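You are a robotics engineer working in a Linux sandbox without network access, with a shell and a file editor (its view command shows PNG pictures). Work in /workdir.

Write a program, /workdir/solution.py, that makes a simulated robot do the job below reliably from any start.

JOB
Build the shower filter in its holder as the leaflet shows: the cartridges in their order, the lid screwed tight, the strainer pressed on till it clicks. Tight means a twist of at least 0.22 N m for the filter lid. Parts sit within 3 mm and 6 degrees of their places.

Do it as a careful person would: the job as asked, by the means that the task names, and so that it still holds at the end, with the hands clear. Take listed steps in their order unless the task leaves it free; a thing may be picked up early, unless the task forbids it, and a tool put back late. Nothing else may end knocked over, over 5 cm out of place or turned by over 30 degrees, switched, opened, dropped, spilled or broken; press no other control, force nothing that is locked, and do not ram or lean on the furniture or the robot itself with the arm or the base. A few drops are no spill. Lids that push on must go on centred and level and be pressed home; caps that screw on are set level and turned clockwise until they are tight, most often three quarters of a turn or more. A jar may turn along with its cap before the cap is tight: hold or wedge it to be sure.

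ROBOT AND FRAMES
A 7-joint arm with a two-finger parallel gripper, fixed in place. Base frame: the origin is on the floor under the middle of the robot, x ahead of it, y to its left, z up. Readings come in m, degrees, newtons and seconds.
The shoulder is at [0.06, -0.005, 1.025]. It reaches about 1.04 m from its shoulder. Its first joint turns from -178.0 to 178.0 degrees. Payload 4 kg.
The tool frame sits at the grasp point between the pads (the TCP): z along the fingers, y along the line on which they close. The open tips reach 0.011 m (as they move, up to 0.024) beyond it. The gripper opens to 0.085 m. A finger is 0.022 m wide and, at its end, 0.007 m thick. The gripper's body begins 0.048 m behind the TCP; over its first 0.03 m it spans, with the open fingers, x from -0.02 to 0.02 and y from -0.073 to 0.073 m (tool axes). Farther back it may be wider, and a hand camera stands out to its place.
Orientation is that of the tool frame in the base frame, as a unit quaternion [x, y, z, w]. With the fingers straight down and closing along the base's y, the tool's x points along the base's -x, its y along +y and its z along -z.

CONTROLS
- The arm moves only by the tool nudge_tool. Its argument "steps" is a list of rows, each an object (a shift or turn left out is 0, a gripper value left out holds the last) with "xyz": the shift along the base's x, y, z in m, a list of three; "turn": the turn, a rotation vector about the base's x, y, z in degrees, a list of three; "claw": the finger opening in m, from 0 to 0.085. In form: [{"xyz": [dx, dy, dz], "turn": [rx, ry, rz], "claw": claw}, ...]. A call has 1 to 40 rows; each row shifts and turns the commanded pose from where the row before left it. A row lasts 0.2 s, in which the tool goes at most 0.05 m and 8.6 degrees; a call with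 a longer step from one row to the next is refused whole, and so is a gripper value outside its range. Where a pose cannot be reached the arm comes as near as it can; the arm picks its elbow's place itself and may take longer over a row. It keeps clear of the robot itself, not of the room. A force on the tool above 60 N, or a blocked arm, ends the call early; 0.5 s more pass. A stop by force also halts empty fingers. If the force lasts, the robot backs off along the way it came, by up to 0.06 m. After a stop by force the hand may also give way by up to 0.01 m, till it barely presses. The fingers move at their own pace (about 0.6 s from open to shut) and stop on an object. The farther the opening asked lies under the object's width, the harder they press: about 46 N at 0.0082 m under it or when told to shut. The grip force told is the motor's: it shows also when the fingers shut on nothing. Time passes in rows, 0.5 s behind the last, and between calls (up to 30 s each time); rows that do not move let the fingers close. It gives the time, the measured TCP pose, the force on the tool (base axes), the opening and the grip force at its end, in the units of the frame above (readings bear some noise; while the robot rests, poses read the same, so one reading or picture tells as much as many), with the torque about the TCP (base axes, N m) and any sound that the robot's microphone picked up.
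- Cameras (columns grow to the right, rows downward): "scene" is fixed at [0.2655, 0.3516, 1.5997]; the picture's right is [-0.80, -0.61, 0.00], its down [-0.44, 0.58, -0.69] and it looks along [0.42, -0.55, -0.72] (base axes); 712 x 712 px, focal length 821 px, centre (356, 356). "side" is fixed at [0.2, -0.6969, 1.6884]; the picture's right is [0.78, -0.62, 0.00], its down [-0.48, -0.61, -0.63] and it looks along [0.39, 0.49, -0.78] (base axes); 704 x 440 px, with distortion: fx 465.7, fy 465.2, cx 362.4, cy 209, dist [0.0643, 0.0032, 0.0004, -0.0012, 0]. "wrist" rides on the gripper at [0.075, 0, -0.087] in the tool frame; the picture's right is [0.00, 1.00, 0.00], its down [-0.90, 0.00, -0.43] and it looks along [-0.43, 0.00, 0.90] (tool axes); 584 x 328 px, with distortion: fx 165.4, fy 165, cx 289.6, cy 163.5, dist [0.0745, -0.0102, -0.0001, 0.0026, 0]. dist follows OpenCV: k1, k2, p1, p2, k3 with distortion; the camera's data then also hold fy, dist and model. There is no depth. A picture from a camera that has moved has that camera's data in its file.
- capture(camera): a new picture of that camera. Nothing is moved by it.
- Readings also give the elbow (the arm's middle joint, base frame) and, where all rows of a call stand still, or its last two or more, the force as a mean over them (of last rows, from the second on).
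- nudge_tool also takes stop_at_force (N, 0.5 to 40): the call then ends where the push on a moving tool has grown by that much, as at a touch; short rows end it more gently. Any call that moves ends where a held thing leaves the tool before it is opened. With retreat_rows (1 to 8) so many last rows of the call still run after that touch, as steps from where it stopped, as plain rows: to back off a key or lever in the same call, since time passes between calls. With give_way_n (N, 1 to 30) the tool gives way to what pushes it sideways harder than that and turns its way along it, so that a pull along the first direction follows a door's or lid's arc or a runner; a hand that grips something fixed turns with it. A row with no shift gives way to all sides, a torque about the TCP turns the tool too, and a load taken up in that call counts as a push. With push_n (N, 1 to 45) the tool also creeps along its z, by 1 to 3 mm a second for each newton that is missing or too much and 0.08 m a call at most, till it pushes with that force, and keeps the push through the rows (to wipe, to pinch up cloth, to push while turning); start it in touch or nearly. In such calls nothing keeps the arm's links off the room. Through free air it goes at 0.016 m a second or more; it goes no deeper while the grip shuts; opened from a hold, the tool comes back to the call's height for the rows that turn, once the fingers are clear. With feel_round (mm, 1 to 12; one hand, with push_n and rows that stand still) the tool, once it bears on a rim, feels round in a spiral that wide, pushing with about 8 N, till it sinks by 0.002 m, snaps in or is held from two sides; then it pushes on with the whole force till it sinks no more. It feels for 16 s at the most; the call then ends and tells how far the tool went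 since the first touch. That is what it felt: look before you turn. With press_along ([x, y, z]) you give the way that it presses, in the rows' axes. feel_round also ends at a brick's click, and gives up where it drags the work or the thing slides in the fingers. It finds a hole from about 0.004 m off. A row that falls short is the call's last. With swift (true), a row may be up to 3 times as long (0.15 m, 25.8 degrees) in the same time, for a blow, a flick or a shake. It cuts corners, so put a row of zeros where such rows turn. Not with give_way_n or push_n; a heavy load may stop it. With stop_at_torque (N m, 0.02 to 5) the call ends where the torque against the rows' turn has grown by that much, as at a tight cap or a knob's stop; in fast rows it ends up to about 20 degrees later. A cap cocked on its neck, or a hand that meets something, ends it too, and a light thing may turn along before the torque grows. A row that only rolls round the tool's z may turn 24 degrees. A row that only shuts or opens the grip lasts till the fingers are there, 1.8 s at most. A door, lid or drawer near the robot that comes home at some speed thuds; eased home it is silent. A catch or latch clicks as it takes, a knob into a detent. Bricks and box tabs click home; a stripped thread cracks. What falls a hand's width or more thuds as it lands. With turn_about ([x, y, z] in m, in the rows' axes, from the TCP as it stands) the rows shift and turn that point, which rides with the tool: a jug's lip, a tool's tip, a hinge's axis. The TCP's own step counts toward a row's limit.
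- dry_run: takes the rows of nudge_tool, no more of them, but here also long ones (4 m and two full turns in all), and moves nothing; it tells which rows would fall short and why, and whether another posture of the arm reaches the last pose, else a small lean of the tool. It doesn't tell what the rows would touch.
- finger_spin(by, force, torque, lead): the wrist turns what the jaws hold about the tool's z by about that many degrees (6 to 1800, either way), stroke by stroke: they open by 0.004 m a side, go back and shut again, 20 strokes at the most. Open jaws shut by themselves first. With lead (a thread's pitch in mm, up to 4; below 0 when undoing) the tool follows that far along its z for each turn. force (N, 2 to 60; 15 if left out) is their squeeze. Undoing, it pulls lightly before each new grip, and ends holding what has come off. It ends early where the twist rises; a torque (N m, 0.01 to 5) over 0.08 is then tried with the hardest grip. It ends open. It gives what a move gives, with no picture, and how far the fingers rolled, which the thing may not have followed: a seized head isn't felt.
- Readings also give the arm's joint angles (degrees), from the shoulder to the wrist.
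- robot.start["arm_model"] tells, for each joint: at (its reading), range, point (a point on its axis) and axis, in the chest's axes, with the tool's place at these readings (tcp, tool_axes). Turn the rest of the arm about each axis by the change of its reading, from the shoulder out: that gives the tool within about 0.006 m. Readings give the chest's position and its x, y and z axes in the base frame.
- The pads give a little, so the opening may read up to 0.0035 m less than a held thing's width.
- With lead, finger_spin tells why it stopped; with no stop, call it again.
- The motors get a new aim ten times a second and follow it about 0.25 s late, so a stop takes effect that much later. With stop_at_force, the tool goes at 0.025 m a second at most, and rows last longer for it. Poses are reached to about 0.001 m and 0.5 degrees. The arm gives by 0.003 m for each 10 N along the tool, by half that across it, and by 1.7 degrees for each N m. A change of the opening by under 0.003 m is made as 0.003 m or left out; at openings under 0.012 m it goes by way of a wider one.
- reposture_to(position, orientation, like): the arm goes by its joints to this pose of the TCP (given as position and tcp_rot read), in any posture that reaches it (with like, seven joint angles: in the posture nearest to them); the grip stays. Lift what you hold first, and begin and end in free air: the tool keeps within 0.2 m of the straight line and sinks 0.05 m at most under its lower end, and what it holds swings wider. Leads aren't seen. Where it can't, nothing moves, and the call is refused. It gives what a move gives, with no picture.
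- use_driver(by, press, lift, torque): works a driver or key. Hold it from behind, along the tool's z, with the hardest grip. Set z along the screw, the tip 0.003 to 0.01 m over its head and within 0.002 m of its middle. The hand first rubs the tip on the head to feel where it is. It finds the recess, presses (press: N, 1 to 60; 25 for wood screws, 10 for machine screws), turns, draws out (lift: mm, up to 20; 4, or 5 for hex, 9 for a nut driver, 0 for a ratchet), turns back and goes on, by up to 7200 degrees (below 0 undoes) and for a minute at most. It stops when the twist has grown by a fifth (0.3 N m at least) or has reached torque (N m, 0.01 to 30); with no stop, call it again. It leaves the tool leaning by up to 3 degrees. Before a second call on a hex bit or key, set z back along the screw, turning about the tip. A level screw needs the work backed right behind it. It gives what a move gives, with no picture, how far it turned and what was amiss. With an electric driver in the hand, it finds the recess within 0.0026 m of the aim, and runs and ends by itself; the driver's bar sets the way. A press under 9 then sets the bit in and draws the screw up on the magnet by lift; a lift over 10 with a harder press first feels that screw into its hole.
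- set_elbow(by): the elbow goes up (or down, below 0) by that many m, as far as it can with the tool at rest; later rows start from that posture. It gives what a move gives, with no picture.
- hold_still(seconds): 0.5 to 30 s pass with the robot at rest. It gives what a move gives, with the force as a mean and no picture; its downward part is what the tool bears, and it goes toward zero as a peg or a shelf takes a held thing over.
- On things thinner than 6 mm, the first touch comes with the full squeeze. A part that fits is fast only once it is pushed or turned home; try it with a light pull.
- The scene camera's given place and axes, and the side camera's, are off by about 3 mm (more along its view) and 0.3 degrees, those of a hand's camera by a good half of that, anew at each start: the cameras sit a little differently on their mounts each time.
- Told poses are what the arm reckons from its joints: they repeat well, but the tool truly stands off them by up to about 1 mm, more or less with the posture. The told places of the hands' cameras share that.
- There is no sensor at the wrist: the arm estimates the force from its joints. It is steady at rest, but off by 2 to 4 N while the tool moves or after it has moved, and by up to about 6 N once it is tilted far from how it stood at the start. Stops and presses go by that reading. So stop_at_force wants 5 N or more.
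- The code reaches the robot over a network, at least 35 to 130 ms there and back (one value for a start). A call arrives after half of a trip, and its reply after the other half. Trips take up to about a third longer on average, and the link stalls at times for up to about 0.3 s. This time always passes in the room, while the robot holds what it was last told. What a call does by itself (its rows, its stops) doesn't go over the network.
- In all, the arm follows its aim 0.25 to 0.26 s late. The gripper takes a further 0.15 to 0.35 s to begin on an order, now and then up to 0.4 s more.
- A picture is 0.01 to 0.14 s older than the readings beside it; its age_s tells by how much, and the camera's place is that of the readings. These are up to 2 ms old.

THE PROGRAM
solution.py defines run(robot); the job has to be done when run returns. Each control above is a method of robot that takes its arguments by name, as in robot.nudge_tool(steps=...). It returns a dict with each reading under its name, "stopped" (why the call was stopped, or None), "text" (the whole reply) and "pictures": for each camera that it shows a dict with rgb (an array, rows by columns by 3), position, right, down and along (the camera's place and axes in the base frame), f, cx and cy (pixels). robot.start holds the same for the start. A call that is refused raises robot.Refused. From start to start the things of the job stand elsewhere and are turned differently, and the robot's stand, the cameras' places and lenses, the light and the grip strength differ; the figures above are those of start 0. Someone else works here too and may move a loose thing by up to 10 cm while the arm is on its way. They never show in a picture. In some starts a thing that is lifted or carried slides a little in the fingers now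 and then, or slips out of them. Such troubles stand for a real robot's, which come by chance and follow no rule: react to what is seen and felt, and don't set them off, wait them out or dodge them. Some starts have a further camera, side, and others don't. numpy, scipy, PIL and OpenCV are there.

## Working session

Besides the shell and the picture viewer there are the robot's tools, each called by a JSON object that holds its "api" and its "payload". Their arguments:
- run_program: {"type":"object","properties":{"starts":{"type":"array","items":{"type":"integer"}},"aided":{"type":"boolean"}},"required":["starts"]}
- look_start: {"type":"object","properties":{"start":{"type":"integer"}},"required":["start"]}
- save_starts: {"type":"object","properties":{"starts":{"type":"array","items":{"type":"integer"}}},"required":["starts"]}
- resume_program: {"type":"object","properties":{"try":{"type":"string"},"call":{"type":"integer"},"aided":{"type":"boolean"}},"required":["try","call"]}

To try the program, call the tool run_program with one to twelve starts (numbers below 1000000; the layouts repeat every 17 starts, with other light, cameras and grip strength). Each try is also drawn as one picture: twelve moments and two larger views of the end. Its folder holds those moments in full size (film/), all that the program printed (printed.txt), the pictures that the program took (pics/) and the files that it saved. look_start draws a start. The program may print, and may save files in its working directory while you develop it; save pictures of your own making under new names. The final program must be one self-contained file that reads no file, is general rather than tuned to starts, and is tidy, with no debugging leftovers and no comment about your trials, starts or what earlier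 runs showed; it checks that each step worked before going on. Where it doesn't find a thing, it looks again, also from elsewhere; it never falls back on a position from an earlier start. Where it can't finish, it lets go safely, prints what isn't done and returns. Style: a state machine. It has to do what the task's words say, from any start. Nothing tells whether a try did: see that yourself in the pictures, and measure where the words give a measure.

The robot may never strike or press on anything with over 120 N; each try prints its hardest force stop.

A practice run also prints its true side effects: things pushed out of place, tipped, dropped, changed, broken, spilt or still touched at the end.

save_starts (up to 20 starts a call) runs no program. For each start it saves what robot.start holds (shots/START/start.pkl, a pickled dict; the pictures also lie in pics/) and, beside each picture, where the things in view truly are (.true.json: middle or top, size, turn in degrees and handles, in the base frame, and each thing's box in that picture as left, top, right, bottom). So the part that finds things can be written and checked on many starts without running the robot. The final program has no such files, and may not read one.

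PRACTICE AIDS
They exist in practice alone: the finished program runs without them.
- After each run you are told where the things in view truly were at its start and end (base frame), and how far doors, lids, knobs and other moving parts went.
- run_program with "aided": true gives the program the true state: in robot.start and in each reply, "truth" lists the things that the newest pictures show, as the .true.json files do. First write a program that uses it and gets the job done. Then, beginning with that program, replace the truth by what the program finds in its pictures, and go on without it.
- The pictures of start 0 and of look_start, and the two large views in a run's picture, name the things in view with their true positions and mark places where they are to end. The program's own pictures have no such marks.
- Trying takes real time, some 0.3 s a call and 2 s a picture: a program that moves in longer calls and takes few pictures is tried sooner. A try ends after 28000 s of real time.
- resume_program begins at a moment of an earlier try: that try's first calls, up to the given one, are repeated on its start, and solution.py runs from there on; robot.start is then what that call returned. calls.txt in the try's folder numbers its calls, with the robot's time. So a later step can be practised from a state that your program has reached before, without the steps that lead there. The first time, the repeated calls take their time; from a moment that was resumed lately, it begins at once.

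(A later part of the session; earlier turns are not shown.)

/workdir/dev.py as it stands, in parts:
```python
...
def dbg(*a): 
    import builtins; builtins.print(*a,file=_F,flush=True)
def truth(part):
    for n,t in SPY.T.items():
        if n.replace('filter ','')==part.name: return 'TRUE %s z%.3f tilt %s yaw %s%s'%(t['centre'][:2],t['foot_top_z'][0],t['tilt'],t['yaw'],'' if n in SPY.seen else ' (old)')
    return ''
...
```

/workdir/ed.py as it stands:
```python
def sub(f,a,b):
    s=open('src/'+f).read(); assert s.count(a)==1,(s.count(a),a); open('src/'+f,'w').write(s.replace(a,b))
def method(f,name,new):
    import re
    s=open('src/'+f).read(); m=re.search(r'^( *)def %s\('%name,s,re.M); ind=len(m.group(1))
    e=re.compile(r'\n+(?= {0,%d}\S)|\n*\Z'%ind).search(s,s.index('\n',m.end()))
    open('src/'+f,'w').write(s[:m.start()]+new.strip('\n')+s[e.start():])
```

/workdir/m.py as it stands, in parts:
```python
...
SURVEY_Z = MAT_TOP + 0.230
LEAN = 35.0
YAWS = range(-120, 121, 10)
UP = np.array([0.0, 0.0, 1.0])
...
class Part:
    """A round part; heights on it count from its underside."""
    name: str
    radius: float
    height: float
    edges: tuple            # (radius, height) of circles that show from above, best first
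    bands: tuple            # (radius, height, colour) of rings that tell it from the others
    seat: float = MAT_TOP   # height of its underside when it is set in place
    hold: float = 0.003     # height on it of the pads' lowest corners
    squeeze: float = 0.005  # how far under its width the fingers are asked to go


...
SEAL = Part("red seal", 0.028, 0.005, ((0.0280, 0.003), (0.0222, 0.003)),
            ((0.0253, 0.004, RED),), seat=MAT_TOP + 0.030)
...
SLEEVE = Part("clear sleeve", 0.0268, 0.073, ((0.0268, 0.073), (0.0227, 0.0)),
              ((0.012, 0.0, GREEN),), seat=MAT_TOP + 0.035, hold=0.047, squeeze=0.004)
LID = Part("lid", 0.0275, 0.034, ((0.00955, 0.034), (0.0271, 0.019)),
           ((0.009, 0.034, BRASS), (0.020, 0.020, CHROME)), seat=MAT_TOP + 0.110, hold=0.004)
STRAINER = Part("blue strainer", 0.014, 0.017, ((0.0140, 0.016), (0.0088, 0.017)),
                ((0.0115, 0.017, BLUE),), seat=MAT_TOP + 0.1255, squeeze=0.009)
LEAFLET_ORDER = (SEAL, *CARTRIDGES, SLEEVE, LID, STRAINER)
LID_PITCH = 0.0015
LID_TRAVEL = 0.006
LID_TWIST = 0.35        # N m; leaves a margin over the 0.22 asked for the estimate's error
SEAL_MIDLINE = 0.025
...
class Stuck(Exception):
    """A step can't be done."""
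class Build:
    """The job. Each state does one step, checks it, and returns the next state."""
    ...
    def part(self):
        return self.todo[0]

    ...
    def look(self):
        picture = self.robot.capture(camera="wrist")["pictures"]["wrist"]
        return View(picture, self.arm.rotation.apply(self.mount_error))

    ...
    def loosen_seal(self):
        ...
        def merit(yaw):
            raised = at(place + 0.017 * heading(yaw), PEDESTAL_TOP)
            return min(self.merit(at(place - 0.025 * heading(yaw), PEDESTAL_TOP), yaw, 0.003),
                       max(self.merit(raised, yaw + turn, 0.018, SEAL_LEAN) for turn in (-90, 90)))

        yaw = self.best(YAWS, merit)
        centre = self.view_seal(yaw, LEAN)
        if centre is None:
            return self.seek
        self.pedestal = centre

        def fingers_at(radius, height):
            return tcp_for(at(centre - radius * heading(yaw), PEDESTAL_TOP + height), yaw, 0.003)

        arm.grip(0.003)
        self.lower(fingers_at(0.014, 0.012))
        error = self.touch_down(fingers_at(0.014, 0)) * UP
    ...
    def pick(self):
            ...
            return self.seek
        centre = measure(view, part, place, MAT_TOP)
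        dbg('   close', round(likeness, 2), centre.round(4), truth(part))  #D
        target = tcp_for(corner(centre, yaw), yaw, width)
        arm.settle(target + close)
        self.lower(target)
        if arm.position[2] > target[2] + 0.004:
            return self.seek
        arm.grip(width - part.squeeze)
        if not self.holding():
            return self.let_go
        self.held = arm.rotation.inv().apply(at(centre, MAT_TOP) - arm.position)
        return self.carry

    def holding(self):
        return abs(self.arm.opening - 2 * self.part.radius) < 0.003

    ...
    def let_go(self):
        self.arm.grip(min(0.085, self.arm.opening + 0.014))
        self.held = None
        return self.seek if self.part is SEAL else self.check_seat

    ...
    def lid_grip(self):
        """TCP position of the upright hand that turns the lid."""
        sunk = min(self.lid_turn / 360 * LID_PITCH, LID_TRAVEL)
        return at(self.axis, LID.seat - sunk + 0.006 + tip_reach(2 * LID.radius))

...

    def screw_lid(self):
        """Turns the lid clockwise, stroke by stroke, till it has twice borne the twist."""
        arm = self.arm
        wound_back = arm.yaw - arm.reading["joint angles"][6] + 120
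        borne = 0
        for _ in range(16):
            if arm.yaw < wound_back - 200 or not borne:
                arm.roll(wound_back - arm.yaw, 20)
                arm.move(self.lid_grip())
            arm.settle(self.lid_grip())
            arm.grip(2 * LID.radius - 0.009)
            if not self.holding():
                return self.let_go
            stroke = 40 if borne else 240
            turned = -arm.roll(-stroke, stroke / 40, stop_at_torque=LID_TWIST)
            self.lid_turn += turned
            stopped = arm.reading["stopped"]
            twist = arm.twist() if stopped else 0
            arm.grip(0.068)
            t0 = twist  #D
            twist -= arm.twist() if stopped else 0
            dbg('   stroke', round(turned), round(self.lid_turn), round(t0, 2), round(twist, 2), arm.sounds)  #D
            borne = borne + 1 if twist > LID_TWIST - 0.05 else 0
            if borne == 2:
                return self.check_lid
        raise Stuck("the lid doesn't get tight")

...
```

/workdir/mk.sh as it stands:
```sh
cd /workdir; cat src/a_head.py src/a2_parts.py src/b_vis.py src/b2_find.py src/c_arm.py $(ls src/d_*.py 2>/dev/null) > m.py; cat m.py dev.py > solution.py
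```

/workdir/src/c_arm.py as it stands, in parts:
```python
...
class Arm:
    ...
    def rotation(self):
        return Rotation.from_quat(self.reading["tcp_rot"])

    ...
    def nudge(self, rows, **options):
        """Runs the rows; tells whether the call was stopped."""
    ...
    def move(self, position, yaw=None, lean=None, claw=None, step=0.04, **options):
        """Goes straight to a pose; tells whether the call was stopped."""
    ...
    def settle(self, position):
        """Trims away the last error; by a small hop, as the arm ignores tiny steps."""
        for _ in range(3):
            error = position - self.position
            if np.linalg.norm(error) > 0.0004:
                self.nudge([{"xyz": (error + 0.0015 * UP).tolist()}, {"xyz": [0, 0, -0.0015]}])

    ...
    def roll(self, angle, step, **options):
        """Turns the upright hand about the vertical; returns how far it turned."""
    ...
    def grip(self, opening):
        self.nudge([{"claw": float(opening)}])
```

```bash
cd /workdir && grep -A75 "STATE ('pick', 3)" runs/023_start0/out.txt | grep -v dry_run | cut -c1-235
```

```text
STATE ('pick', 3)
   plan -20 16.9
  196 pick/travel/move t 256.2 [0.7445, 0.1086, 1.013] F [0.9, 0.9, 0.5] M [0.11, 0.04, 0.03] w 0.0701 0.1 J [36, 38, 34, 74, -2, 42, -32] 
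  197 pick/lower/move t 260.5 [0.745, 0.1089, 0.919] F [1.0, -2.1, 1.7] M [0.46, 0.2, 0.36] w 0.0701 0.0 J [36, 44, 32, 81, -4, 30, -34] 
  198 pick/look PIC 27 wrist
   close 0.71 [0.7479 0.1048 0.8071] TRUE [0.748, 0.105] z0.808 tilt 0 yaw -113.0
  199 pick/settle t 261.6 [0.7431, 0.1063, 0.9195] F [1.7, -0.6, 2.3] M [0.31, 0.34, -0.05] w 0.0701 0.0 J [36, 43, 32, 82, -3, 29, -34] 
  200 pick/lower/move t 263.9 [0.7426, 0.106, 0.8778] F [0.2, 0.4, 2.7] M [0.1, 0.25, 0.03] w 0.0701 0.2 J [35, 47, 32, 84, -4, 24, -34] 
  201 pick/grip t 265.1 [0.7435, 0.1062, 0.8786] F [0.6, 0.0, 4.9] M [0.07, 0.31, 0.05] w 0.0536 17.4 J [35, 47, 32, 84, -4, 24, -35] 
STATE ('carry', 3)
  202 carry/travel/rise/move t 266.5 [0.7434, 0.1054, 1.0122] F [0.4, -0.8, 1.8] M [0.16, 0.15, 0.16] w 0.0504 0.0 J [35, 38, 33, 73, -2, 43, -32] stopped in row 4: the held thing left the tool; the commanded pose is now the measured o
  204 carry/travel/move t 269.2 [0.664, -0.2705, 1.0129] F [1.3, 0.4, -0.4] M [0.02, 0.12, 0.14] w 0.0504 0.0 J [11, 38, 43, 77, -5, 44, -37] 
  205 carry/lower/move t 270.0 [0.6643, -0.2703, 1.0108] F [0.2, 0.6, -0.9] M [-0.06, -0.09, 0.15] w 0.0504 0.0 J [11, 38, 44, 77, -4, 44, -38] 
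STATE ('let_go', 3)
  206 let_go/grip t 271.1 [0.6643, -0.2704, 1.0113] F [0.9, 0.2, -0.4] M [0.03, -0.04, 0.11] w 0.0643 0.0 J [11, 38, 44, 78, -4, 44, -38] 
STATE ('check_seat', 3)
  208 check_seat/view_filter/travel/move t 272.4 [0.6657, -0.2704, 1.0126] F [1.4, 0.4, 1.0] M [0.1, 0.15, -0.08] w 0.0751 0.1 J [10, 38, 43, 77, -5, 44, -37] 
  209 check_seat/view_filter/move t 273.2 [0.6658, -0.2721, 0.9877] F [3.3, -0.7, 0.9] M [0.25, 0.39, 0.04] w 0.0751 0.1 J [10, 39, 43, 79, -5, 41, -38] 
  210 check_seat/view_filter/look PIC 28 wrist
   seat 0.3 [ 4.6  2.8 -2.7] post [-1.1  0.1] TRUE [0.747, 0.106] z0.808 tilt 0 yaw -125.0
STATE ('next_part', 3)
STATE ('seek', 2)
  211 seek/travel/rise/move t 274.1 [0.6651, -0.2721, 1.012] F [2.0, 0.8, 2.3] M [0.15, 0.28, -0.06] w 0.0751 0.0 J [10, 38, 43, 77, -4, 44, -37] 
  213 seek/travel/move t 276.0 [0.5571, -0.2062, 1.0134] F [0.8, -1.2, 0.8] M [0.24, 0.11, 0.17] w 0.0852 0.1 J [-9, 13, 16, 109, -12, 23, 11] 
  214 seek/look PIC 29 wrist
   note lid 0.46 [ 0.593 -0.224]
   note blue strainer 0.71 [ 0.67  -0.344]
STATE ('pick', 2)
   plan -60 15.2
  216 pick/travel/move t 278.4 [0.5911, -0.2194, 1.0137] F [1.0, 1.0, 1.7] M [-0.02, 0.15, 0.01] w 0.0712 0.0 J [26, 29, 52, 94, 0, 38, -42] 
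  217 pick/lower/move t 284.4 [0.5914, -0.22, 0.88] F [2.2, -2.7, 0.9] M [0.49, 0.29, 0.22] w 0.0712 0.1 J [20, 41, 45, 104, -6, 19, -44] 
  218 pick/look PIC 30 wrist
   close 0.52 [ 0.5934 -0.2232  0.8046] TRUE [0.593, -0.223] z0.808 tilt 0 yaw 74.0
  219 pick/settle t 285.4 [0.5904, -0.2191, 0.8805] F [0.4, -3.1, 1.2] M [0.5, 0.04, 0.2] w 0.0712 0.1 J [21, 41, 45, 105, -6, 19, -44] 
  220 pick/settle t 286.4 [0.5911, -0.2183, 0.8802] F [0.9, -2.9, 1.9] M [0.54, 0.21, 0.24] w 0.0712 0.0 J [21, 41, 45, 104, -6, 19, -44] 
  221 pick/settle t 287.3 [0.5913, -0.2195, 0.8801] F [0.7, -2.2, 1.9] M [0.43, 0.21, 0.18] w 0.0712 0.1 J [20, 41, 45, 104, -6, 19, -44] 
  222 pick/lower/move t 289.9 [0.5915, -0.22, 0.8351] F [2.0, 0.7, -0.1] M [-0.1, 0.26, 0.05] w 0.0712 0.1 J [18, 46, 42, 106, -8, 13, -44] 
  223 pick/grip t 291.0 [0.5914, -0.2199, 0.8349] F [2.0, 0.7, 0.1] M [-0.11, 0.27, 0.04] w 0.0548 22.5 J [18, 46, 42, 106, -8, 13, -44] 
STATE ('carry', 2)
  224 carry/travel/rise/move t 292.5 [0.5904, -0.2192, 1.0132] F [2.3, 0.5, 1.9] M [0.19, 0.27, -0.03] w 0.0508 0.1 J [25, 29, 52, 95, 0, 38, -41] stopped in row 5: the held thing left the tool; the commanded pose is now the measured o
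  226 carry/travel/move t 293.7 [0.6651, -0.2714, 1.013] F [2.0, -0.4, 0.7] M [0.1, 0.3, 0.09] w 0.0508 0.0 J [11, 38, 45, 76, -6, 45, -36] 
  227 carry/lower/move t 296.3 [0.6653, -0.2699, 0.9661] F [2.1, 0.2, 2.7] M [0.24, 0.36, 0.1] w 0.0508 0.0 J [11, 41, 44, 82, -7, 38, -37] 
STATE ('let_go', 2)
  228 let_go/grip t 297.4 [0.6652, -0.2698, 0.9674] F [1.7, -0.1, 2.7] M [0.32, 0.35, 0.05] w 0.0648 0.1 J [11, 41, 44, 82, -7, 38, -37] 
STATE ('check_seat', 2)
  229 check_seat/view_filter/travel/rise/move t 298.4 [0.6652, -0.2698, 1.0126] F [1.8, 0.1, 0.5] M [0.14, 0.2, -0.04] w 0.0643 0.0 J [12, 38, 45, 77, -6, 44, -36] 
  231 check_seat/view_filter/travel/move t 299.7 [0.6654, -0.2714, 1.0131] F [1.5, 0.1, 1.3] M [0.15, 0.27, 0.04] w 0.0756 0.0 J [11, 38, 45, 77, -6, 44, -36] 
  232 check_seat/view_filter/move t 300.4 [0.6652, -0.2713, 0.9866] F [2.1, -1.3, 2.7] M [0.42, 0.3, 0.02] w 0.0756 0.1 J [11, 40, 44, 80, -7, 40, -37] 
  233 check_seat/view_filter/look PIC 31 wrist
   seat 0.06 [-0.8 -5.  15.9] post [-0.5  0.7] TRUE [0.593, -0.223] z0.808 tilt 0 yaw 65.0
STATE ('seek', 2)
  234 seek/travel/rise/move t 301.3 [0.6649, -0.2711, 1.0134] F [3.0, -2.4, 0.1] M [0.3, 0.44, -0.06] w 0.0756 0.0 J [11, 38, 45, 76, -6, 45, -37] 
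  236 seek/travel/move t 303.1 [0.5564, -0.2078, 1.0123] F [-0.3, 0.7, 2.4] M [0.22, 0.03, 0.19] w 0.0852 0.1 J [-8, 13, 18, 110, -12, 22, 12] 
  237 seek/look PIC 32 wrist
   note lid 0.46 [ 0.592 -0.223]
   note blue strainer 0.7 [ 0.67  -0.345]
STATE ('pick', 2)
   plan -60 15.3
  239 pick/travel/move t 305.4 [0.5897, -0.22, 1.0136] F [2.2, -1.6, -0.3] M [0.2, 0.29, 0.09] w 0.0712 0.1 J [26, 29, 53, 95, -1, 38, -41] 
  240 pick/lower/move t 311.4 [0.5896, -0.2195, 0.8808] F [2.2, -2.7, 2.4] M [0.6, 0.28, 0.2] w 0.0712 0.1 J [20, 40, 45, 105, -7, 18, -43] 
  241 pick/look PIC 33 wrist
   close 0.54 [ 0.5935 -0.2229  0.8042] TRUE [0.593, -0.223] z0.808 tilt 0 yaw 65.0
  242 pick/settle t 312.4 [0.5915, -0.2184, 0.8802] F [1.9, -1.4, 1.4] M [0.27, 0.29, 0.15] w 0.0712 0.0 J [21, 41, 45, 105, -7, 18, -43] 
  243 pick/settle t 313.4 [0.5905, -0.2191, 0.8799] F [1.5, -0.6, 1.5] M [0.35, 0.16, 0.1] w 0.0712 0.1 J [20, 41, 45, 105, -7, 18, -43] 
  244 pick/settle t 314.3 [0.5919, -0.2184, 0.8798] F [1.4, -0.8, 3.2] M [0.37, 0.36, 0.05] w 0.0712 0.1 J [21, 41, 45, 105, -7, 18, -43] 
  245 pick/lower/move t 316.6 [0.5906, -0.2187, 0.8352] F [1.6, -0.1, 2.5] M [0.33, 0.26, 0.09] w 0.0712 0.1 J [18, 45, 42, 107, -9, 12, -43] 
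  246 pick/grip t 317.8 [0.5901, -0.2188, 0.8349] F [0.4, 0.0, 1.4] M [0.21, 0.14, 0.16] w 0.054 17.9 J [19, 46, 42, 106, -9, 13, -43] 
```

```bash
cd /workdir && grep -A28 "STATE ('pick_seal'" runs/023_start1/out.txt | tail -20| grep -v dry_run | cut -c1-235; echo; grep -B1 -A9 "screw_lid/roll.*tor" runs/023_start2/out.txt | head -36 | cut -c1-235
```

```text
  61 pick_seal/view_seal/look PIC 11 wrist
   seal [0.6825 0.0275] [0.6858 0.0181] TRUE [0.682, 0.029] z0.805 tilt 17 yaw -102.0
  62 pick_seal/grip t 76.9 [0.6769, 0.0218, 0.9158] F [0.6, 1.8, 2.2] M [-0.33, 0.16, -0.16] w 0.0185 0.1 J [-47, 50, -57, 102, 40, 12, 11] 
  63 pick_seal/lower/move t 80.1 [0.6887, 0.0013, 0.8603] F [0.6, -0.6, 1.3] M [0.1, 0.07, 0.23] w 0.0185 0.1 J [-45, 55, -52, 101, 43, 7, 13] 
  64 pick_seal/touch_down/lower/move t 81.3 [0.6876, 0.0017, 0.8469] F [3.0, 0.9, 0.3] M [0.05, 0.28, 0.26] w 0.0185 0.1 J [-45, 56, -50, 102, 43, 5, 13] 
  65 pick_seal/touch_down/settle t 82.2 [0.6883, 0.0006, 0.8485] F [3.1, 0.0, 0.5] M [0.1, 0.3, 0.36] w 0.0185 0.0 J [-45, 56, -51, 102, 43, 6, 14] 
  66 pick_seal/touch_down/settle t 83.2 [0.6884, 0.001, 0.847] F [3.4, -0.8, -0.4] M [0.18, 0.2, 0.46] w 0.0185 0.0 J [-45, 56, -50, 102, 43, 5, 14] 
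  67 pick_seal/touch_down/settle t 84.2 [0.688, 0.0012, 0.8472] F [3.1, -0.2, 0.6] M [0.01, 0.28, 0.29] w 0.0185 0.0 J [-45, 56, -50, 102, 43, 5, 14] 
  68 pick_seal/touch_down/lower/move t 87.0 [0.6879, 0.0015, 0.843] F [2.2, -0.6, 2.1] M [-0.03, 0.28, 0.27] w 0.0185 0.1 J [-45, 57, -50, 102, 43, 5, 14] stopped in row 10: the force on the tool changed by as much as was asked; the co
  69 pick_seal/touch_down/move t 87.9 [0.6882, 0.0018, 0.8512] F [2.1, -0.1, 1.3] M [-0.12, 0.41, 0.18] w 0.0185 0.1 J [-45, 55, -50, 102, 43, 6, 13] 
  70 pick_seal/touch_down/move t 89.3 [0.6877, 0.001, 0.8452] F [3.3, 0.3, 1.2] M [-0.03, 0.46, 0.28] w 0.0185 0.1 J [-45, 56, -49, 102, 43, 4, 14] 
  71 pick_seal/touch_down/move t 90.1 [0.6884, 0.0016, 0.8431] F [1.4, 0.8, 0.2] M [-0.02, 0.02, 0.17] w 0.0185 0.1 J [-45, 57, -50, 101, 43, 6, 14] 
   touch -0.0014223356620022276
  72 pick_seal/grip t 91.2 [0.6884, 0.0018, 0.8431] F [1.2, 1.1, 0.5] M [-0.05, 0.16, 0.18] w 0.0045 37.6 J [-45, 57, -50, 101, 43, 6, 14] 
  73 pick_seal/move t 92.8 [0.6884, 0.0017, 0.8636] F [2.0, 1.6, 1.7] M [-0.22, 0.21, 0.1] w 0.0045 37.5 J [-46, 55, -52, 101, 42, 8, 13] 
STATE ('fit_seal', 7)
   plan 30 16.6
  74 fit_seal/travel/rise/move t 95.0 [0.6884, 0.0019, 1.0124] F [2.0, -0.2, 1.1] M [0.02, 0.28, 0.05] w 0.0045 36.8 J [-53, 47, -70, 93, 33, 29, 17] 
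  76 fit_seal/travel/move t 97.0 [0.6349, -0.1518, 1.0124] F [1.3, 0.5, 2.8] M [-0.2, 0.54, 0.16] w 0.0 28.7 J [-74, 54, -79, 92, 32, 38, 30] stopped in row 5: the held thing left the tool; the commanded pose is now the measured one he

  293 screw_lid/grip t 470.6 [0.5747, -0.1269, 0.9392] F [-1.6, -0.3, -0.1] M [-0.06, -0.39, -0.09] w 0.0531 22.3 J [-47, 62, -86, 76, 63, 93, 97] 
  294 screw_lid/roll t 472.2 [0.5745, -0.1272, 0.9391] F [-1.1, -0.7, -0.8] M [0.26, -0.27, -0.13] w 0.0531 21.8 J [-47, 61, -84, 76, 61, 91, 82] stopped in row 4: the torque grew by the amount asked; the commanded pose is now the meas
  295 screw_lid/twist t 473.1 [0.5745, -0.1271, 0.9391] F [-1.0, -0.6, -0.6] M [0.22, -0.25, -0.12] w 0.0531 22.0 J [-47, 61, -84, 76, 61, 91, 82] 
  296 screw_lid/twist t 473.8 [0.5745, -0.1271, 0.9391] F [-1.0, -0.5, -0.6] M [0.2, -0.25, -0.1] w 0.0531 22.2 J [-47, 61, -84, 76, 61, 91, 82] 
  297 screw_lid/twist t 474.6 [0.5745, -0.1271, 0.9391] F [-0.9, -0.5, -0.5] M [0.22, -0.23, -0.11] w 0.0531 22.8 J [-47, 61, -84, 76, 61, 91, 82] 
  298 screw_lid/twist t 475.3 [0.5745, -0.1271, 0.9391] F [-1.2, -0.4, -0.6] M [0.2, -0.28, -0.1] w 0.0531 21.8 J [-47, 61, -84, 76, 61, 91, 82] 
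  299 screw_lid/grip t 476.4 [0.5745, -0.1271, 0.9391] F [-1.1, 0.0, -0.4] M [0.21, -0.28, -0.09] w 0.0688 0.1 J [-47, 61, -84, 76, 61, 91, 82] 
  300 screw_lid/twist t 477.2 [0.5745, -0.1271, 0.9391] F [-1.1, 0.0, -0.6] M [0.22, -0.26, -0.09] w 0.0688 0.0 J [-47, 61, -84, 76, 61, 91, 82] 
  301 screw_lid/twist t 477.9 [0.5745, -0.1271, 0.9391] F [-0.9, -0.1, -0.6] M [0.23, -0.24, -0.09] w 0.0688 0.0 J [-47, 61, -84, 76, 61, 91, 82] 
  302 screw_lid/twist t 478.7 [0.5745, -0.1271, 0.9391] F [-1.0, 0.0, -0.5] M [0.21, -0.25, -0.08] w 0.0688 0.1 J [-47, 61, -84, 76, 61, 91, 82] 
  303 screw_lid/twist t 479.4 [0.5745, -0.1271, 0.9391] F [-1.0, 0.1, -0.3] M [0.21, -0.26, -0.09] w 0.0688 0.0 J [-47, 61, -84, 76, 61, 91, 82] 
--
  309 screw_lid/grip t 484.9 [0.5745, -0.1267, 0.9387] F [-1.6, -1.6, 0.4] M [0.31, -0.15, -0.04] w 0.0547 31.1 J [-47, 63, -88, 76, 64, 94, 97] 
  310 screw_lid/roll t 486.4 [0.5746, -0.1264, 0.9386] F [-1.7, 0.0, -0.1] M [-0.08, -0.34, 0.01] w 0.0547 31.0 J [-47, 62, -86, 76, 62, 93, 83] stopped in row 3: the torque grew by the amount asked; the commanded pose is now the measu
  311 screw_lid/twist t 487.1 [0.5746, -0.1264, 0.9386] F [-1.7, -0.1, 0.0] M [-0.09, -0.37, 0.04] w 0.0547 30.7 J [-47, 62, -86, 76, 62, 93, 83] 
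  312 screw_lid/twist t 487.9 [0.5746, -0.1264, 0.9386] F [-1.5, -0.1, 0.0] M [-0.09, -0.34, 0.05] w 0.0547 31.1 J [-47, 62, -86, 76, 62, 93, 83] 
  313 screw_lid/twist t 488.7 [0.5746, -0.1264, 0.9386] F [-1.8, 0.0, 0.1] M [-0.08, -0.38, 0.06] w 0.0547 31.8 J [-47, 62, -86, 76, 62, 93, 84] 
  314 screw_lid/twist t 489.4 [0.5746, -0.1264, 0.9386] F [-1.7, 0.0, -0.2] M [-0.09, -0.37, 0.05] w 0.0547 31.7 J [-47, 62, -86, 76, 62, 93, 84] 
  315 screw_lid/grip t 490.6 [0.5746, -0.1263, 0.9386] F [-1.6, 0.4, 0.0] M [-0.07, -0.33, 0.06] w 0.0681 0.0 J [-47, 62, -86, 76, 62, 93, 84] 
  316 screw_lid/twist t 491.3 [0.5745, -0.1264, 0.9387] F [-1.7, 0.4, -0.1] M [-0.09, -0.33, 0.05] w 0.0681 0.0 J [-47, 62, -86, 76, 62, 93, 84] 
  317 screw_lid/twist t 492.1 [0.5745, -0.1263, 0.9386] F [-1.7, 0.4, 0.0] M [-0.08, -0.35, 0.06] w 0.0681 0.0 J [-47, 62, -86, 76, 62, 93, 84] 
  318 screw_lid/twist t 492.8 [0.5745, -0.1264, 0.9386] F [-1.7, 0.4, 0.2] M [-0.08, -0.34, 0.06] w 0.0681 0.1 J [-47, 62, -86, 76, 62, 93, 84] 
  319 screw_lid/twist t 493.5 [0.5745, -0.1264, 0.9386] F [-1.6, 0.6, 0.0] M [-0.12, -0.33, 0.06] w 0.0681 0.1 J [-47, 62, -86, 76, 62, 93, 84] 
--
  325 screw_lid/grip t 499.0 [0.5746, -0.1266, 0.9387] F [-0.7, -0.5, 0.5] M [0.36, -0.09, -0.04] w 0.0536 25.2 J [-47, 64, -90, 76, 65, 96, 96] 
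  326 screw_lid/roll t 500.1 [0.5744, -0.1268, 0.9386] F [-1.4, -0.1, 0.5] M [-0.09, -0.15, -0.01] w 0.0536 25.8 J [-47, 63, -88, 76, 64, 94, 91] stopped in row 3: the torque grew by the amount asked; the commanded pose is now the meas
  327 screw_lid/twist t 500.8 [0.5744, -0.1267, 0.9386] F [-1.2, -0.1, 0.5] M [-0.12, -0.13, -0.02] w 0.0536 25.2 J [-47, 63, -88, 76, 64, 94, 91] 
  328 screw_lid/twist t 501.5 [0.5744, -0.1267, 0.9386] F [-1.1, -0.2, 0.0] M [-0.12, -0.12, -0.01] w 0.0536 25.5 J [-47, 63, -88, 76, 64, 95, 91] 
  329 screw_lid/twist t 502.3 [0.5744, -0.1266, 0.9386] F [-1.2, -0.2, 0.4] M [-0.12, -0.13, 0.0] w 0.0536 25.0 J [-47, 63, -88, 76, 64, 95, 91] 
  330 screw_lid/twist t 503.0 [0.5744, -0.1266, 0.9386] F [-1.1, -0.3, 0.3] M [-0.09, -0.13, 0.0] w 0.0536 25.4 J [-47, 63, -88, 76, 64, 95, 91] 
  331 screw_lid/grip t 504.0 [0.5745, -0.1266, 0.9387] F [-1.1, 0.8, 0.3] M [-0.09, -0.1, 0.02] w 0.0676 0.1 J [-47, 63, -88, 76, 64, 95, 91] 
  332 screw_lid/twist t 504.7 [0.5744, -0.1266, 0.9386] F [-0.8, 0.6, 0.5] M [-0.06, -0.06, 0.01] w 0.0676 0.1 J [-47, 63, -88, 76, 64, 95, 91] 
  333 screw_lid/twist t 505.5 [0.5744, -0.1266, 0.9386] F [-1.2, 0.8, 0.1] M [-0.08, -0.1, 0.01] w 0.0676 0.0 J [-47, 63, -88, 76, 64, 95, 91] 
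  334 screw_lid/twist t 506.2 [0.5744, -0.1266, 0.9386] F [-1.2, 0.8, 0.2] M [-0.09, -0.12, 0.01] w 0.0676 0.1 J [-47, 63, -88, 76, 64, 95, 91] 
  335 screw_lid/twist t 506.9 [0.5744, -0.1266, 0.9386] F [-1.0, 0.7, 0.0] M [-0.08, -0.08, 0.0] w 0.0676 0.1 J [-47, 63, -88, 76, 64, 95, 91] 
--
```

```bash
cd /workdir && for s in 0 2 3; do echo == $s; grep -E "pick/grip|left the tool|   held|heard" runs/023_start$s/out.txt | sed -e 's/F \[.*M \[[^]]*\]//' -e 's/J \[[^]]*\]//' | cut -c1-200; done; grep -E "seat .*z0.918" runs/023_start[23]/out.txt; grep -c . runs/023_start0/calls.txt; sed -n 202,203p runs/023_start0/calls.txt | cut -c1-600
```

```text
== 0
   held [ 0.6692 -0.2726] [ 0.6674 -0.2743  0.9428] TRUE [0.667, -0.273] z0.943 tilt 6 yaw -176.0
  120 pick/grip t 152.2 [0.5748, -0.3333, 0.8361]  w 0.042 22.4  
   held 0.51 [ 0.6669 -0.2744  0.9376] [-0.4 -0.2 -1.4] TRUE [0.667, -0.274] z0.939 tilt 0 yaw -43.0
  147 pick/grip t 191.7 [0.6674, 0.1265, 0.8358]  w 0.0415 17.8  
   held 0.57 [ 0.667  -0.276   0.9377] [-0.2  0.3 -2.1] TRUE [0.667, -0.276] z0.940 tilt 1 yaw 166.0
  175 pick/grip t 230.9 [0.639, -0.6301, 0.8358]  w 0.042 22.2  
   held 0.7 [ 0.6677 -0.2743  0.9385] [ 0.4 -0.2 -1.2] TRUE [0.668, -0.274] z0.940 tilt 1 yaw 102.0
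  201 pick/grip t 265.1 [0.7435, 0.1062, 0.8786]  w 0.0536 17.4  
  202 carry/travel/rise/move t 266.5 [0.7434, 0.1054, 1.0122]  w 0.0504 0.0  stopped in row 4: the held thing left the tool; the commanded pose is now the measured one
  223 pick/grip t 291.0 [0.5914, -0.2199, 0.8349]  w 0.0548 22.5  
  224 carry/travel/rise/move t 292.5 [0.5904, -0.2192, 1.0132]  w 0.0508 0.1  stopped in row 5: the held thing left the tool; the commanded pose is now the measured one heard=thud
  246 pick/grip t 317.8 [0.5901, -0.2188, 0.8349]  w 0.054 17.9  
  247 carry/travel/rise/move t 319.2 [0.5901, -0.2186, 0.9954]  w 0.0499 0.0  stopped in row 5: the held thing left the tool; the commanded pose is now the measured one
  269 pick/grip t 345.0 [0.591, -0.2152, 0.8345]  w 0.0532 17.5  
   held 0.54 [ 0.667  -0.2741  0.939 ] [-0.2  0.2 -1.4] TRUE [0.667, -0.274] z0.940 tilt 0 yaw 61.0
== 2
   held [ 0.5735 -0.1259] [ 0.5744 -0.1265  0.9425] TRUE [0.574, -0.127] z0.938 tilt 5 yaw -32.0
  97 seat_seal/press t 127.8 [0.5721, -0.1279, 0.8674]  w 0.046 0.1  stopped in row 5: the held thing left the tool; the commanded pose is now the measured one
  118 pick/grip t 163.2 [0.5273, -0.2437, 0.8357]  w 0.0405 17.6  
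   held 0.43 [ 0.5742 -0.1268  0.94  ] [ 0.5 -0.9 -0.4] TRUE [0.574, -0.127] z0.941 tilt 0 yaw 105.0
  144 pick/grip t 200.6 [0.5518, -0.0286, 0.8359]  w 0.0421 17.9  
   held 0.47 [ 0.5752 -0.1261  0.9396] [-0.1  0.2 -0.7] TRUE [0.575, -0.126] z0.940 tilt 1 yaw -164.0
  172 pick/grip t 243.5 [0.5292, -0.4373, 0.8354]  w 0.0421 17.5  
   held 0.69 [ 0.5749 -0.1264  0.9401] [-0.2  0.7 -0.7] TRUE [0.575, -0.127] z0.941 tilt 1 yaw 88.0
  199 pick/grip t 279.6 [0.6673, 0.1717, 0.8791]  w 0.0536 17.7  
   held 0.54 [ 0.5746 -0.1258  0.939 ] [ 0.2 -0.1 -0.6] TRUE [0.574, -0.126] z0.940 tilt 1 yaw -164.0
  225 pick/grip t 318.4 [0.5429, -0.3492, 0.8354]  w 0.0545 18.1  
   held 0.56 [ 0.5749 -0.1263  0.9391] [ 0.4  0.2 -0.5] TRUE [0.575, -0.127] z0.940 tilt 0 yaw -171.0
== 3
   held [ 0.6487 -0.2151] [ 0.6466 -0.2148  0.943 ] TRUE [0.646, -0.215] z0.943 tilt 6 yaw -7.0
  100 seat_seal/press t 134.3 [0.6438, -0.2174, 0.8669]  w 0.0459 0.1  stopped in row 5: the held thing left the tool; the commanded pose is now the measured one
  113 pick/grip t 153.8 [0.5816, -0.1081, 0.8363]  w 0.0415 23.0  
   held 0.49 [ 0.6468 -0.2148  0.9385] [ 0.6  1.1 -2.7] TRUE [0.646, -0.215] z0.941 tilt 0 yaw 33.0
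  139 pick/grip t 190.2 [0.7374, 0.1921, 0.8355]  w 0.0412 18.3  
  140 carry/travel/rise/move t 191.7 [0.7376, 0.1918, 0.9782]  w 0.0372 0.0  stopped in row 5: the held thing left the tool; the commanded pose is now the measured one
  179 pick/grip t 245.2 [0.7375, 0.191, 0.836]  w 0.0409 17.9  
   held 0.56 [ 0.6461 -0.2164  0.9364] [-0.6 -0.2 -3.4] TRUE [0.646, -0.216] z0.940 tilt 0 yaw 15.0
  205 pick/grip t 281.6 [0.5778, -0.3995, 0.8366]  w 0.0403 17.9  
   held 0.7 [ 0.6471 -0.2156  0.9375] [-0.4  0.5 -1.5] TRUE [0.647, -0.216] z0.940 tilt 0 yaw -49.0
  231 pick/grip t 315.8 [0.5493, 0.0027, 0.878]  w 0.0533 18.2  
   held 0.55 [ 0.6471 -0.215   0.938 ] [ 0.2  0.1 -1.7] TRUE [0.647, -0.215] z0.940 tilt 0 yaw 116.0
  257 pick/grip t 351.2 [0.5712, -0.4763, 0.8341]  w 0.0539 18.0  
   held 0.51 [ 0.6464 -0.2156  0.9363] [-0.3  0.1 -2.6] TRUE [0.646, -0.216] z0.939 tilt 0 yaw 25.0
runs/023_start2/out.txt:   seat 0.58 [-0.1 -0.7 -0.8] post [1.5 1.4] TRUE [0.574, -0.127] z0.918 tilt 0 yaw -172.0
runs/023_start3/out.txt:   seat 0.57 [ 0.3 -0.3 -3.6] post [-0.6 -0.9] TRUE [0.647, -0.216] z0.918 tilt 0 yaw 25.0
466
202 266.5 s nudge_tool
203 266.5 s dry_run
```

View /workdir/runs/023_start1/film.png

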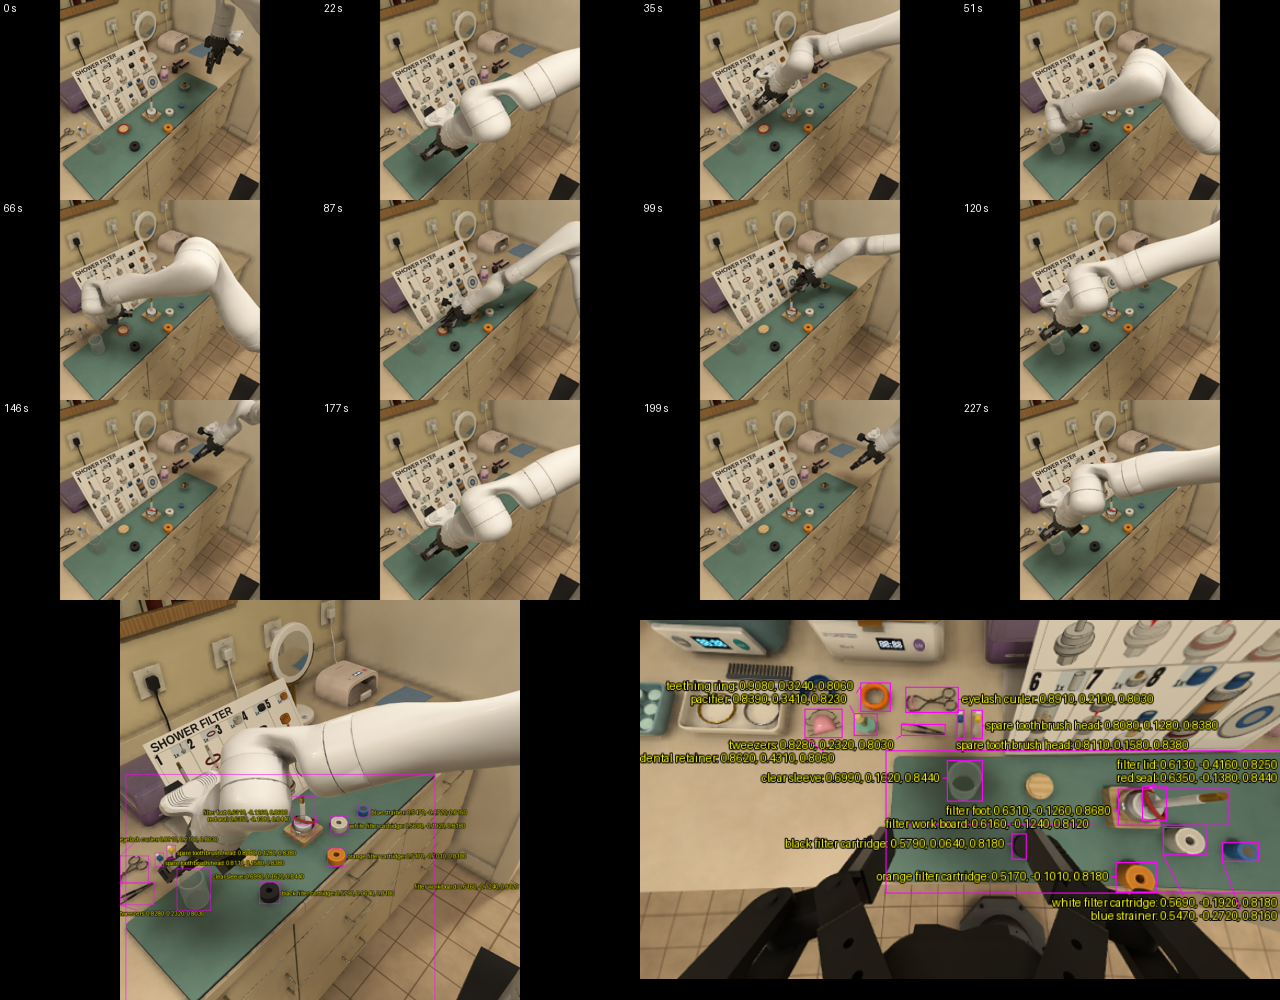

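```bash
cd /workdir && cat > e1.py <<'EOF'
from ed import *
method('c_arm.py','twist','''
    def release_twist(self, opening):
        """Opens the fingers; returns the torque about the vertical that they bore.
        As a difference at rest, it is free of the estimate's offset."""
        torques = []
        for row in ({}, {}, {"claw": opening}, {}):
            self.nudge([row])
            torques.append(self.reading["ft_torque"][2])
        return np.mean(torques[:2]) - np.mean(torques[2:])
''')
method('d_job.py','screw_lid','''
    def screw_lid(self):
        """Runs the lid down in long strokes, then tightens it in short ones."""
        arm = self.arm
        wound_back = arm.yaw - arm.reading["joint angles"][6] + 120
        twist = 0
        for _ in range(60):
            free_run = min(360 * LID_TRAVEL / LID_PITCH - 12 - self.lid_turn, 228)
            if arm.yaw - max(free_run, 0) < wound_back - 228:
                arm.roll(wound_back - arm.yaw, 20)
                arm.move(self.lid_grip())
            arm.settle(self.lid_grip())
            arm.grip(2 * LID.radius - FIRM)
            if not self.holding():
                return self.let_go
            if free_run > 6:
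                self.lid_turn -= arm.roll(-free_run, 6, stop_at_torque=LID_TWIST)
            self.lid_turn -= arm.roll(-12, 4)
            before, twist = twist, arm.release_twist(0.068)
            dbg('   stroke', round(self.lid_turn), round(twist, 2))  #D
            if twist > LID_TWIST and before > LID_TWIST / 2:
                return self.check_lid
        raise Stuck("the lid doesn't get tight")
''')
sub('a2_parts.py','LID_TWIST = 0.35 ','LID_TWIST = 0.38 ')
sub('a2_parts.py','''    squeeze: float = 0.005  # how far under its width the fingers are asked to go
''','')
sub('a2_parts.py',', squeeze=0.004','')
sub('a2_parts.py',', squeeze=0.009','')
sub('a_head.py','LEAN = 35.0\n',"FIRM = 0.010            # how far under a part's width the fingers are asked to go\nLEAN = 35.0\n")
sub('d_job.py','width - part.squeeze','width - FIRM')
sub('d_job.py','''            return self.carry
        return self.let_go
''','''            return self.carry
        self.let_go()
        return self.check_seat
''')
sub('d_job.py','return self.seek if self.part is SEAL else self.check_seat','return self.seek')
EOF
python3 e1.py && sh mk.sh && cat > x.py <<'EOF'
def run(robot):
    B=Build(robot); arm=B.arm; arm.yaw=arm.rotation.as_euler('ZYX',degrees=True)[0]; arm.lean=0
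    for s in range(9):
        arm.grip(.045); g=arm.reading['gripper_force']; t=arm.roll(-12 if s<4 else -20,4); tw=arm.release_twist(.068)
        B.look(); dbg('X',round(t),round(tw,2),g,arm.sounds,truth(LID),SPY.T['filter foot']['yaw'])
EOF
cat m.py x.py dev.py > solution.py
```

```text
(no output)
```

{"api": "resume_program", "payload": {"try": "023_start2", "call": 299, "aided": true}}

```text
start 2: the program ran to its end; ended at 531 s after 63 calls; force stops 0; side effects: none; picture: runs/024_start2/film.png
truly, at the start (base frame, m): red seal middle [0.628, 0.018, 0.819], turned -95.0 degrees; white filter cartridge middle [0.448, -0.251, 0.818], turned 9.0 degrees; black filter cartridge middle [0.555, -0.032, 0.818], turned 116.0 degrees; orange filter cartridge middle [0.534, -0.434, 0.818], turned 97.0 degrees; clear sleeve middle [0.672, 0.17, 0.844], turned 146.0 degrees; filter lid middle [0.547, -0.349, 0.825], turned 159.0 degrees; blue strainer middle [0.555, -0.516, 0.816], turned 53.0 degrees; filter foot middle [0.575, -0.127, 0.868], turned -95.0 degrees; filter work board middle [0.56, -0.126, 0.812], turned -95.0 degrees; spare toothbrush head middle [0.749, 0.128, 0.838], turned -95.0 degrees; spare toothbrush head middle [0.752, 0.158, 0.838], turned -95.0 degrees
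truly, at the end (base frame, m): red seal middle [0.575, -0.128, 0.841], turned -41.0 degrees; white filter cartridge middle [0.575, -0.127, 0.859], turned 101.0 degrees; black filter cartridge middle [0.575, -0.128, 0.879], turned -167.0 degrees; orange filter cartridge middle [0.575, -0.128, 0.899], turned 84.0 degrees; clear sleeve middle [0.575, -0.127, 0.88], turned -178.0 degrees; filter lid middle [0.575, -0.127, 0.929], turned 119.0 degrees; blue strainer middle [0.555, -0.516, 0.816], turned 53.0 degrees; filter foot middle [0.575, -0.127, 0.869], turned -98.0 degrees; filter work board middle [0.56, -0.126, 0.812], turned -95.0 degrees; filter leaflet middle [0.778, -0.146, 0.933], turned -95.0 degrees; nail care drawer middle [0.659, -0.235, 0.659], slid to 0.0 (shut 0.0, open 0.425); spare toothbrush head middle [0.749, 0.128, 0.838], turned -95.0 degrees; dabber dish middle [0.71, -0.426, 0.89], slid to -0.0 (shut 0.0, open 0.004); polish remover dabber middle [0.71, -0.426, 0.841], turned -95.0 degrees; wax warmer dial middle [0.857, -0.298, 0.841], turned to 0.0 degrees (shut 0.0, open 140.0); spare toothbrush head middle [0.752, 0.158, 0.838], turned -95.0 degrees
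truly, parts that move: dabber dish slides from 0 (shut) to 4 (open) mm: -0 at the start, -0 to -0 on the way, -0 at the end; nail care drawer slides from 0 (shut) to 425 (open) mm: 0 at the start, 0 to 0 on the way, 0 at the end; wax warmer dial turns from 0 (shut) to 140 (open) degrees: 0 at the start, 0 to 0 on the way, 0 at the end; roller set lid turns from 0 (shut) to 92 (open) degrees: -0 at the start, -0 to -0 on the way, -0 at the end; makeup drawer slides from 0 (shut) to 425 (open) mm: 0 at the start, 0 to 0 on the way, 0 at the end; sanitizer start button slides from 0 (shut) to 2 (open) mm: -0 at the start, -0 to -0 on the way, -0 at the end
```

```bash
cd /workdir && grep '^X' runs/024*/out.txt
```

```text
X -11 0.2 29.3  TRUE [0.575, -0.127] z0.912 tilt 0 yaw 160.0 -98.0
X -12 0.21 29.2  TRUE [0.575, -0.127] z0.912 tilt 0 yaw 149.0 -98.0
X -12 0.36 30.1  TRUE [0.575, -0.127] z0.912 tilt 0 yaw 138.0 -98.0
X -12 0.52 32.9  TRUE [0.575, -0.127] z0.912 tilt 0 yaw 126.0 -98.0
X -21 0.4 30.0  TRUE [0.575, -0.127] z0.912 tilt 0 yaw 124.0 -98.0
X -19 0.47 32.8  TRUE [0.575, -0.127] z0.912 tilt 0 yaw 122.0 -98.0
X -22 0.18 33.3  TRUE [0.575, -0.127] z0.912 tilt 0 yaw 122.0 -98.0
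X -19 0.38 29.1  TRUE [0.575, -0.127] z0.912 tilt 0 yaw 120.0 -98.0
X -19 0.74 33.3  TRUE [0.575, -0.127] z0.912 tilt 0 yaw 119.0 -98.0
```

```bash
cd /workdir && grep -v -E 'PIC' runs/024*/out.txt | sed -e 's/ J \[.*//' -e 's/release_twist/rt/' | cut -c1-130 | tail -49
```

```text
  15 grip t 489.1 [0.5746, -0.1267, 0.939] F [-0.3, -0.1, 0.0] M [0.11, -0.15, 0.05] w 0.0536 30.1
  16 roll t 490.3 [0.5748, -0.1267, 0.939] F [-0.8, 1.7, 0.9] M [-0.26, -0.11, 0.55] w 0.0536 30.1
  17 rt t 491.0 [0.5748, -0.1267, 0.939] F [-0.7, 2.1, 0.8] M [-0.27, -0.08, 0.45] w 0.0536 29.6
  18 rt t 491.8 [0.5748, -0.1267, 0.939] F [-0.6, 2.1, 0.7] M [-0.23, -0.06, 0.36] w 0.0536 30.0
  19 rt t 492.9 [0.5747, -0.1267, 0.939] F [-0.9, 2.1, 0.8] M [-0.18, -0.09, 0.05] w 0.0676 0.0
  20 rt t 493.6 [0.5748, -0.1267, 0.939] F [-1.0, 2.2, 0.8] M [-0.2, -0.12, 0.05] w 0.0676 0.0
X -12 0.36 30.1  TRUE [0.575, -0.127] z0.912 tilt 0 yaw 138.0 -98.0
  22 grip t 494.9 [0.5748, -0.1267, 0.9391] F [-1.0, 2.0, 1.0] M [-0.16, -0.11, 0.07] w 0.0536 32.9
  23 roll t 496.0 [0.5749, -0.1267, 0.939] F [-1.0, -0.3, 0.7] M [-0.05, -0.25, 0.77] w 0.0536 33.0
  24 rt t 496.7 [0.5749, -0.1267, 0.939] F [-0.8, 0.4, 0.6] M [-0.09, -0.22, 0.53] w 0.0536 32.9
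  25 rt t 497.5 [0.5749, -0.1267, 0.939] F [-0.9, 0.4, 0.6] M [-0.09, -0.22, 0.43] w 0.0536 32.9
  26 rt t 498.8 [0.5749, -0.1267, 0.9391] F [-0.9, 1.3, 0.4] M [-0.13, -0.19, -0.04] w 0.0681 0.0
  27 rt t 499.6 [0.5749, -0.1267, 0.9391] F [-0.7, 0.9, 0.4] M [-0.1, -0.17, -0.04] w 0.0681 0.0
X -12 0.52 32.9  TRUE [0.575, -0.127] z0.912 tilt 0 yaw 126.0 -98.0
  29 grip t 501.0 [0.575, -0.1267, 0.9391] F [-0.7, 0.9, 0.7] M [-0.11, -0.18, 0.01] w 0.0536 30.0
  30 roll t 502.6 [0.5736, -0.1286, 0.939] F [-1.2, -0.3, 1.0] M [-0.11, 0.07, 0.37] w 0.0547 33.1
  31 rt t 503.6 [0.5736, -0.1286, 0.939] F [-1.3, -0.4, 1.0] M [-0.14, 0.06, 0.32] w 0.0547 33.3
  32 rt t 504.3 [0.5737, -0.1286, 0.939] F [-1.1, -0.4, 1.0] M [-0.13, 0.07, 0.26] w 0.0547 32.9
  33 rt t 505.5 [0.5751, -0.1271, 0.9392] F [-0.5, -0.1, -0.4] M [-0.02, 0.0, -0.11] w 0.0681 0.0
  34 rt t 506.2 [0.5751, -0.1271, 0.9391] F [-0.3, -0.3, 0.1] M [0.01, 0.02, -0.12] w 0.0681 0.0
X -21 0.4 30.0  TRUE [0.575, -0.127] z0.912 tilt 0 yaw 124.0 -98.0
  36 grip t 507.4 [0.5752, -0.1272, 0.9392] F [0.3, -0.6, 0.0] M [0.03, 0.03, -0.11] w 0.0547 32.8
  37 roll t 508.9 [0.5756, -0.1269, 0.9392] F [1.3, -1.5, 1.2] M [0.02, -0.51, 0.7] w 0.0545 32.3
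  38 rt t 509.7 [0.5755, -0.1268, 0.9392] F [1.1, -1.1, 1.3] M [-0.01, -0.53, 0.52] w 0.0545 32.6
  39 rt t 510.4 [0.5755, -0.1268, 0.9392] F [0.9, -0.8, 0.9] M [-0.03, -0.54, 0.39] w 0.0545 32.1
  40 rt t 511.6 [0.5748, -0.1266, 0.9391] F [-1.0, -0.1, 0.5] M [0.12, -0.19, -0.02] w 0.0688 0.0
  41 rt t 512.3 [0.5748, -0.1266, 0.9391] F [-0.9, 0.2, 0.5] M [0.08, -0.18, -0.01] w 0.0688 0.2
X -19 0.47 32.8  TRUE [0.575, -0.127] z0.912 tilt 0 yaw 122.0 -98.0
  43 grip t 513.5 [0.5749, -0.127, 0.9394] F [-0.5, -0.7, 0.2] M [0.01, -0.24, -0.02] w 0.0547 33.3
  44 roll t 515.1 [0.5745, -0.1275, 0.9395] F [-1.3, 0.2, 1.9] M [0.04, -0.06, 0.09] w 0.0536 29.9
  45 rt t 515.8 [0.5744, -0.1276, 0.9395] F [-1.2, 0.4, 2.2] M [0.08, -0.08, 0.08] w 0.0536 29.8
  46 rt t 516.5 [0.5744, -0.1277, 0.9395] F [-1.3, 0.4, 2.1] M [0.08, -0.1, 0.08] w 0.0536 30.0
  47 rt t 517.5 [0.5751, -0.1266, 0.9392] F [-2.0, -0.6, 1.2] M [0.26, -0.38, -0.1] w 0.0676 0.0
  48 rt t 518.2 [0.575, -0.1266, 0.9393] F [-2.3, -0.8, 0.9] M [0.27, -0.43, -0.1] w 0.0676 0.1
X -22 0.18 33.3  TRUE [0.575, -0.127] z0.912 tilt 0 yaw 122.0 -98.0
  50 grip t 519.6 [0.575, -0.1271, 0.9396] F [-0.9, -0.9, 1.1] M [0.08, -0.32, 0.0] w 0.0531 29.1
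  51 roll t 521.2 [0.5748, -0.1271, 0.9392] F [-0.5, -2.3, 0.8] M [0.24, -0.37, 0.39] w 0.0547 34.7
  52 rt t 521.9 [0.5748, -0.1271, 0.9392] F [-0.2, -1.9, 0.6] M [0.27, -0.4, 0.27] w 0.0547 34.0
  53 rt t 522.7 [0.5747, -0.1271, 0.9392] F [0.0, -1.9, 0.7] M [0.31, -0.4, 0.21] w 0.0547 34.4
  54 rt t 524.0 [0.5746, -0.1268, 0.939] F [-1.0, -0.1, 0.2] M [0.23, -0.27, -0.15] w 0.0681 0.2
  55 rt t 524.8 [0.5747, -0.1269, 0.9391] F [-1.1, -0.1, 0.0] M [0.22, -0.28, -0.14] w 0.0681 0.1
X -19 0.38 29.1  TRUE [0.575, -0.127] z0.912 tilt 0 yaw 120.0 -98.0
  57 grip t 526.0 [0.5746, -0.1271, 0.9392] F [-1.5, -0.3, 0.3] M [0.14, -0.25, -0.17] w 0.0547 33.3
  58 roll t 527.5 [0.5746, -0.127, 0.9393] F [-0.7, 0.6, 0.2] M [-0.16, -0.2, 0.78] w 0.0541 30.5
  59 rt t 528.3 [0.5744, -0.1271, 0.9395] F [-0.6, 1.2, -0.2] M [-0.14, -0.28, 0.66] w 0.0541 30.1
  60 rt t 529.0 [0.5744, -0.1271, 0.9395] F [-0.6, 1.3, -0.3] M [-0.12, -0.29, 0.53] w 0.0541 29.9
  61 rt t 530.1 [0.5744, -0.1271, 0.9395] F [-2.1, 1.1, 0.1] M [-0.01, -0.42, -0.14] w 0.0683 0.2
  62 rt t 530.9 [0.5744, -0.1272, 0.9396] F [-2.0, 1.0, 0.4] M [0.01, -0.41, -0.14] w 0.0683 0.0
X -19 0.74 33.3  TRUE [0.575, -0.127] z0.912 tilt 0 yaw 119.0 -98.0
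```

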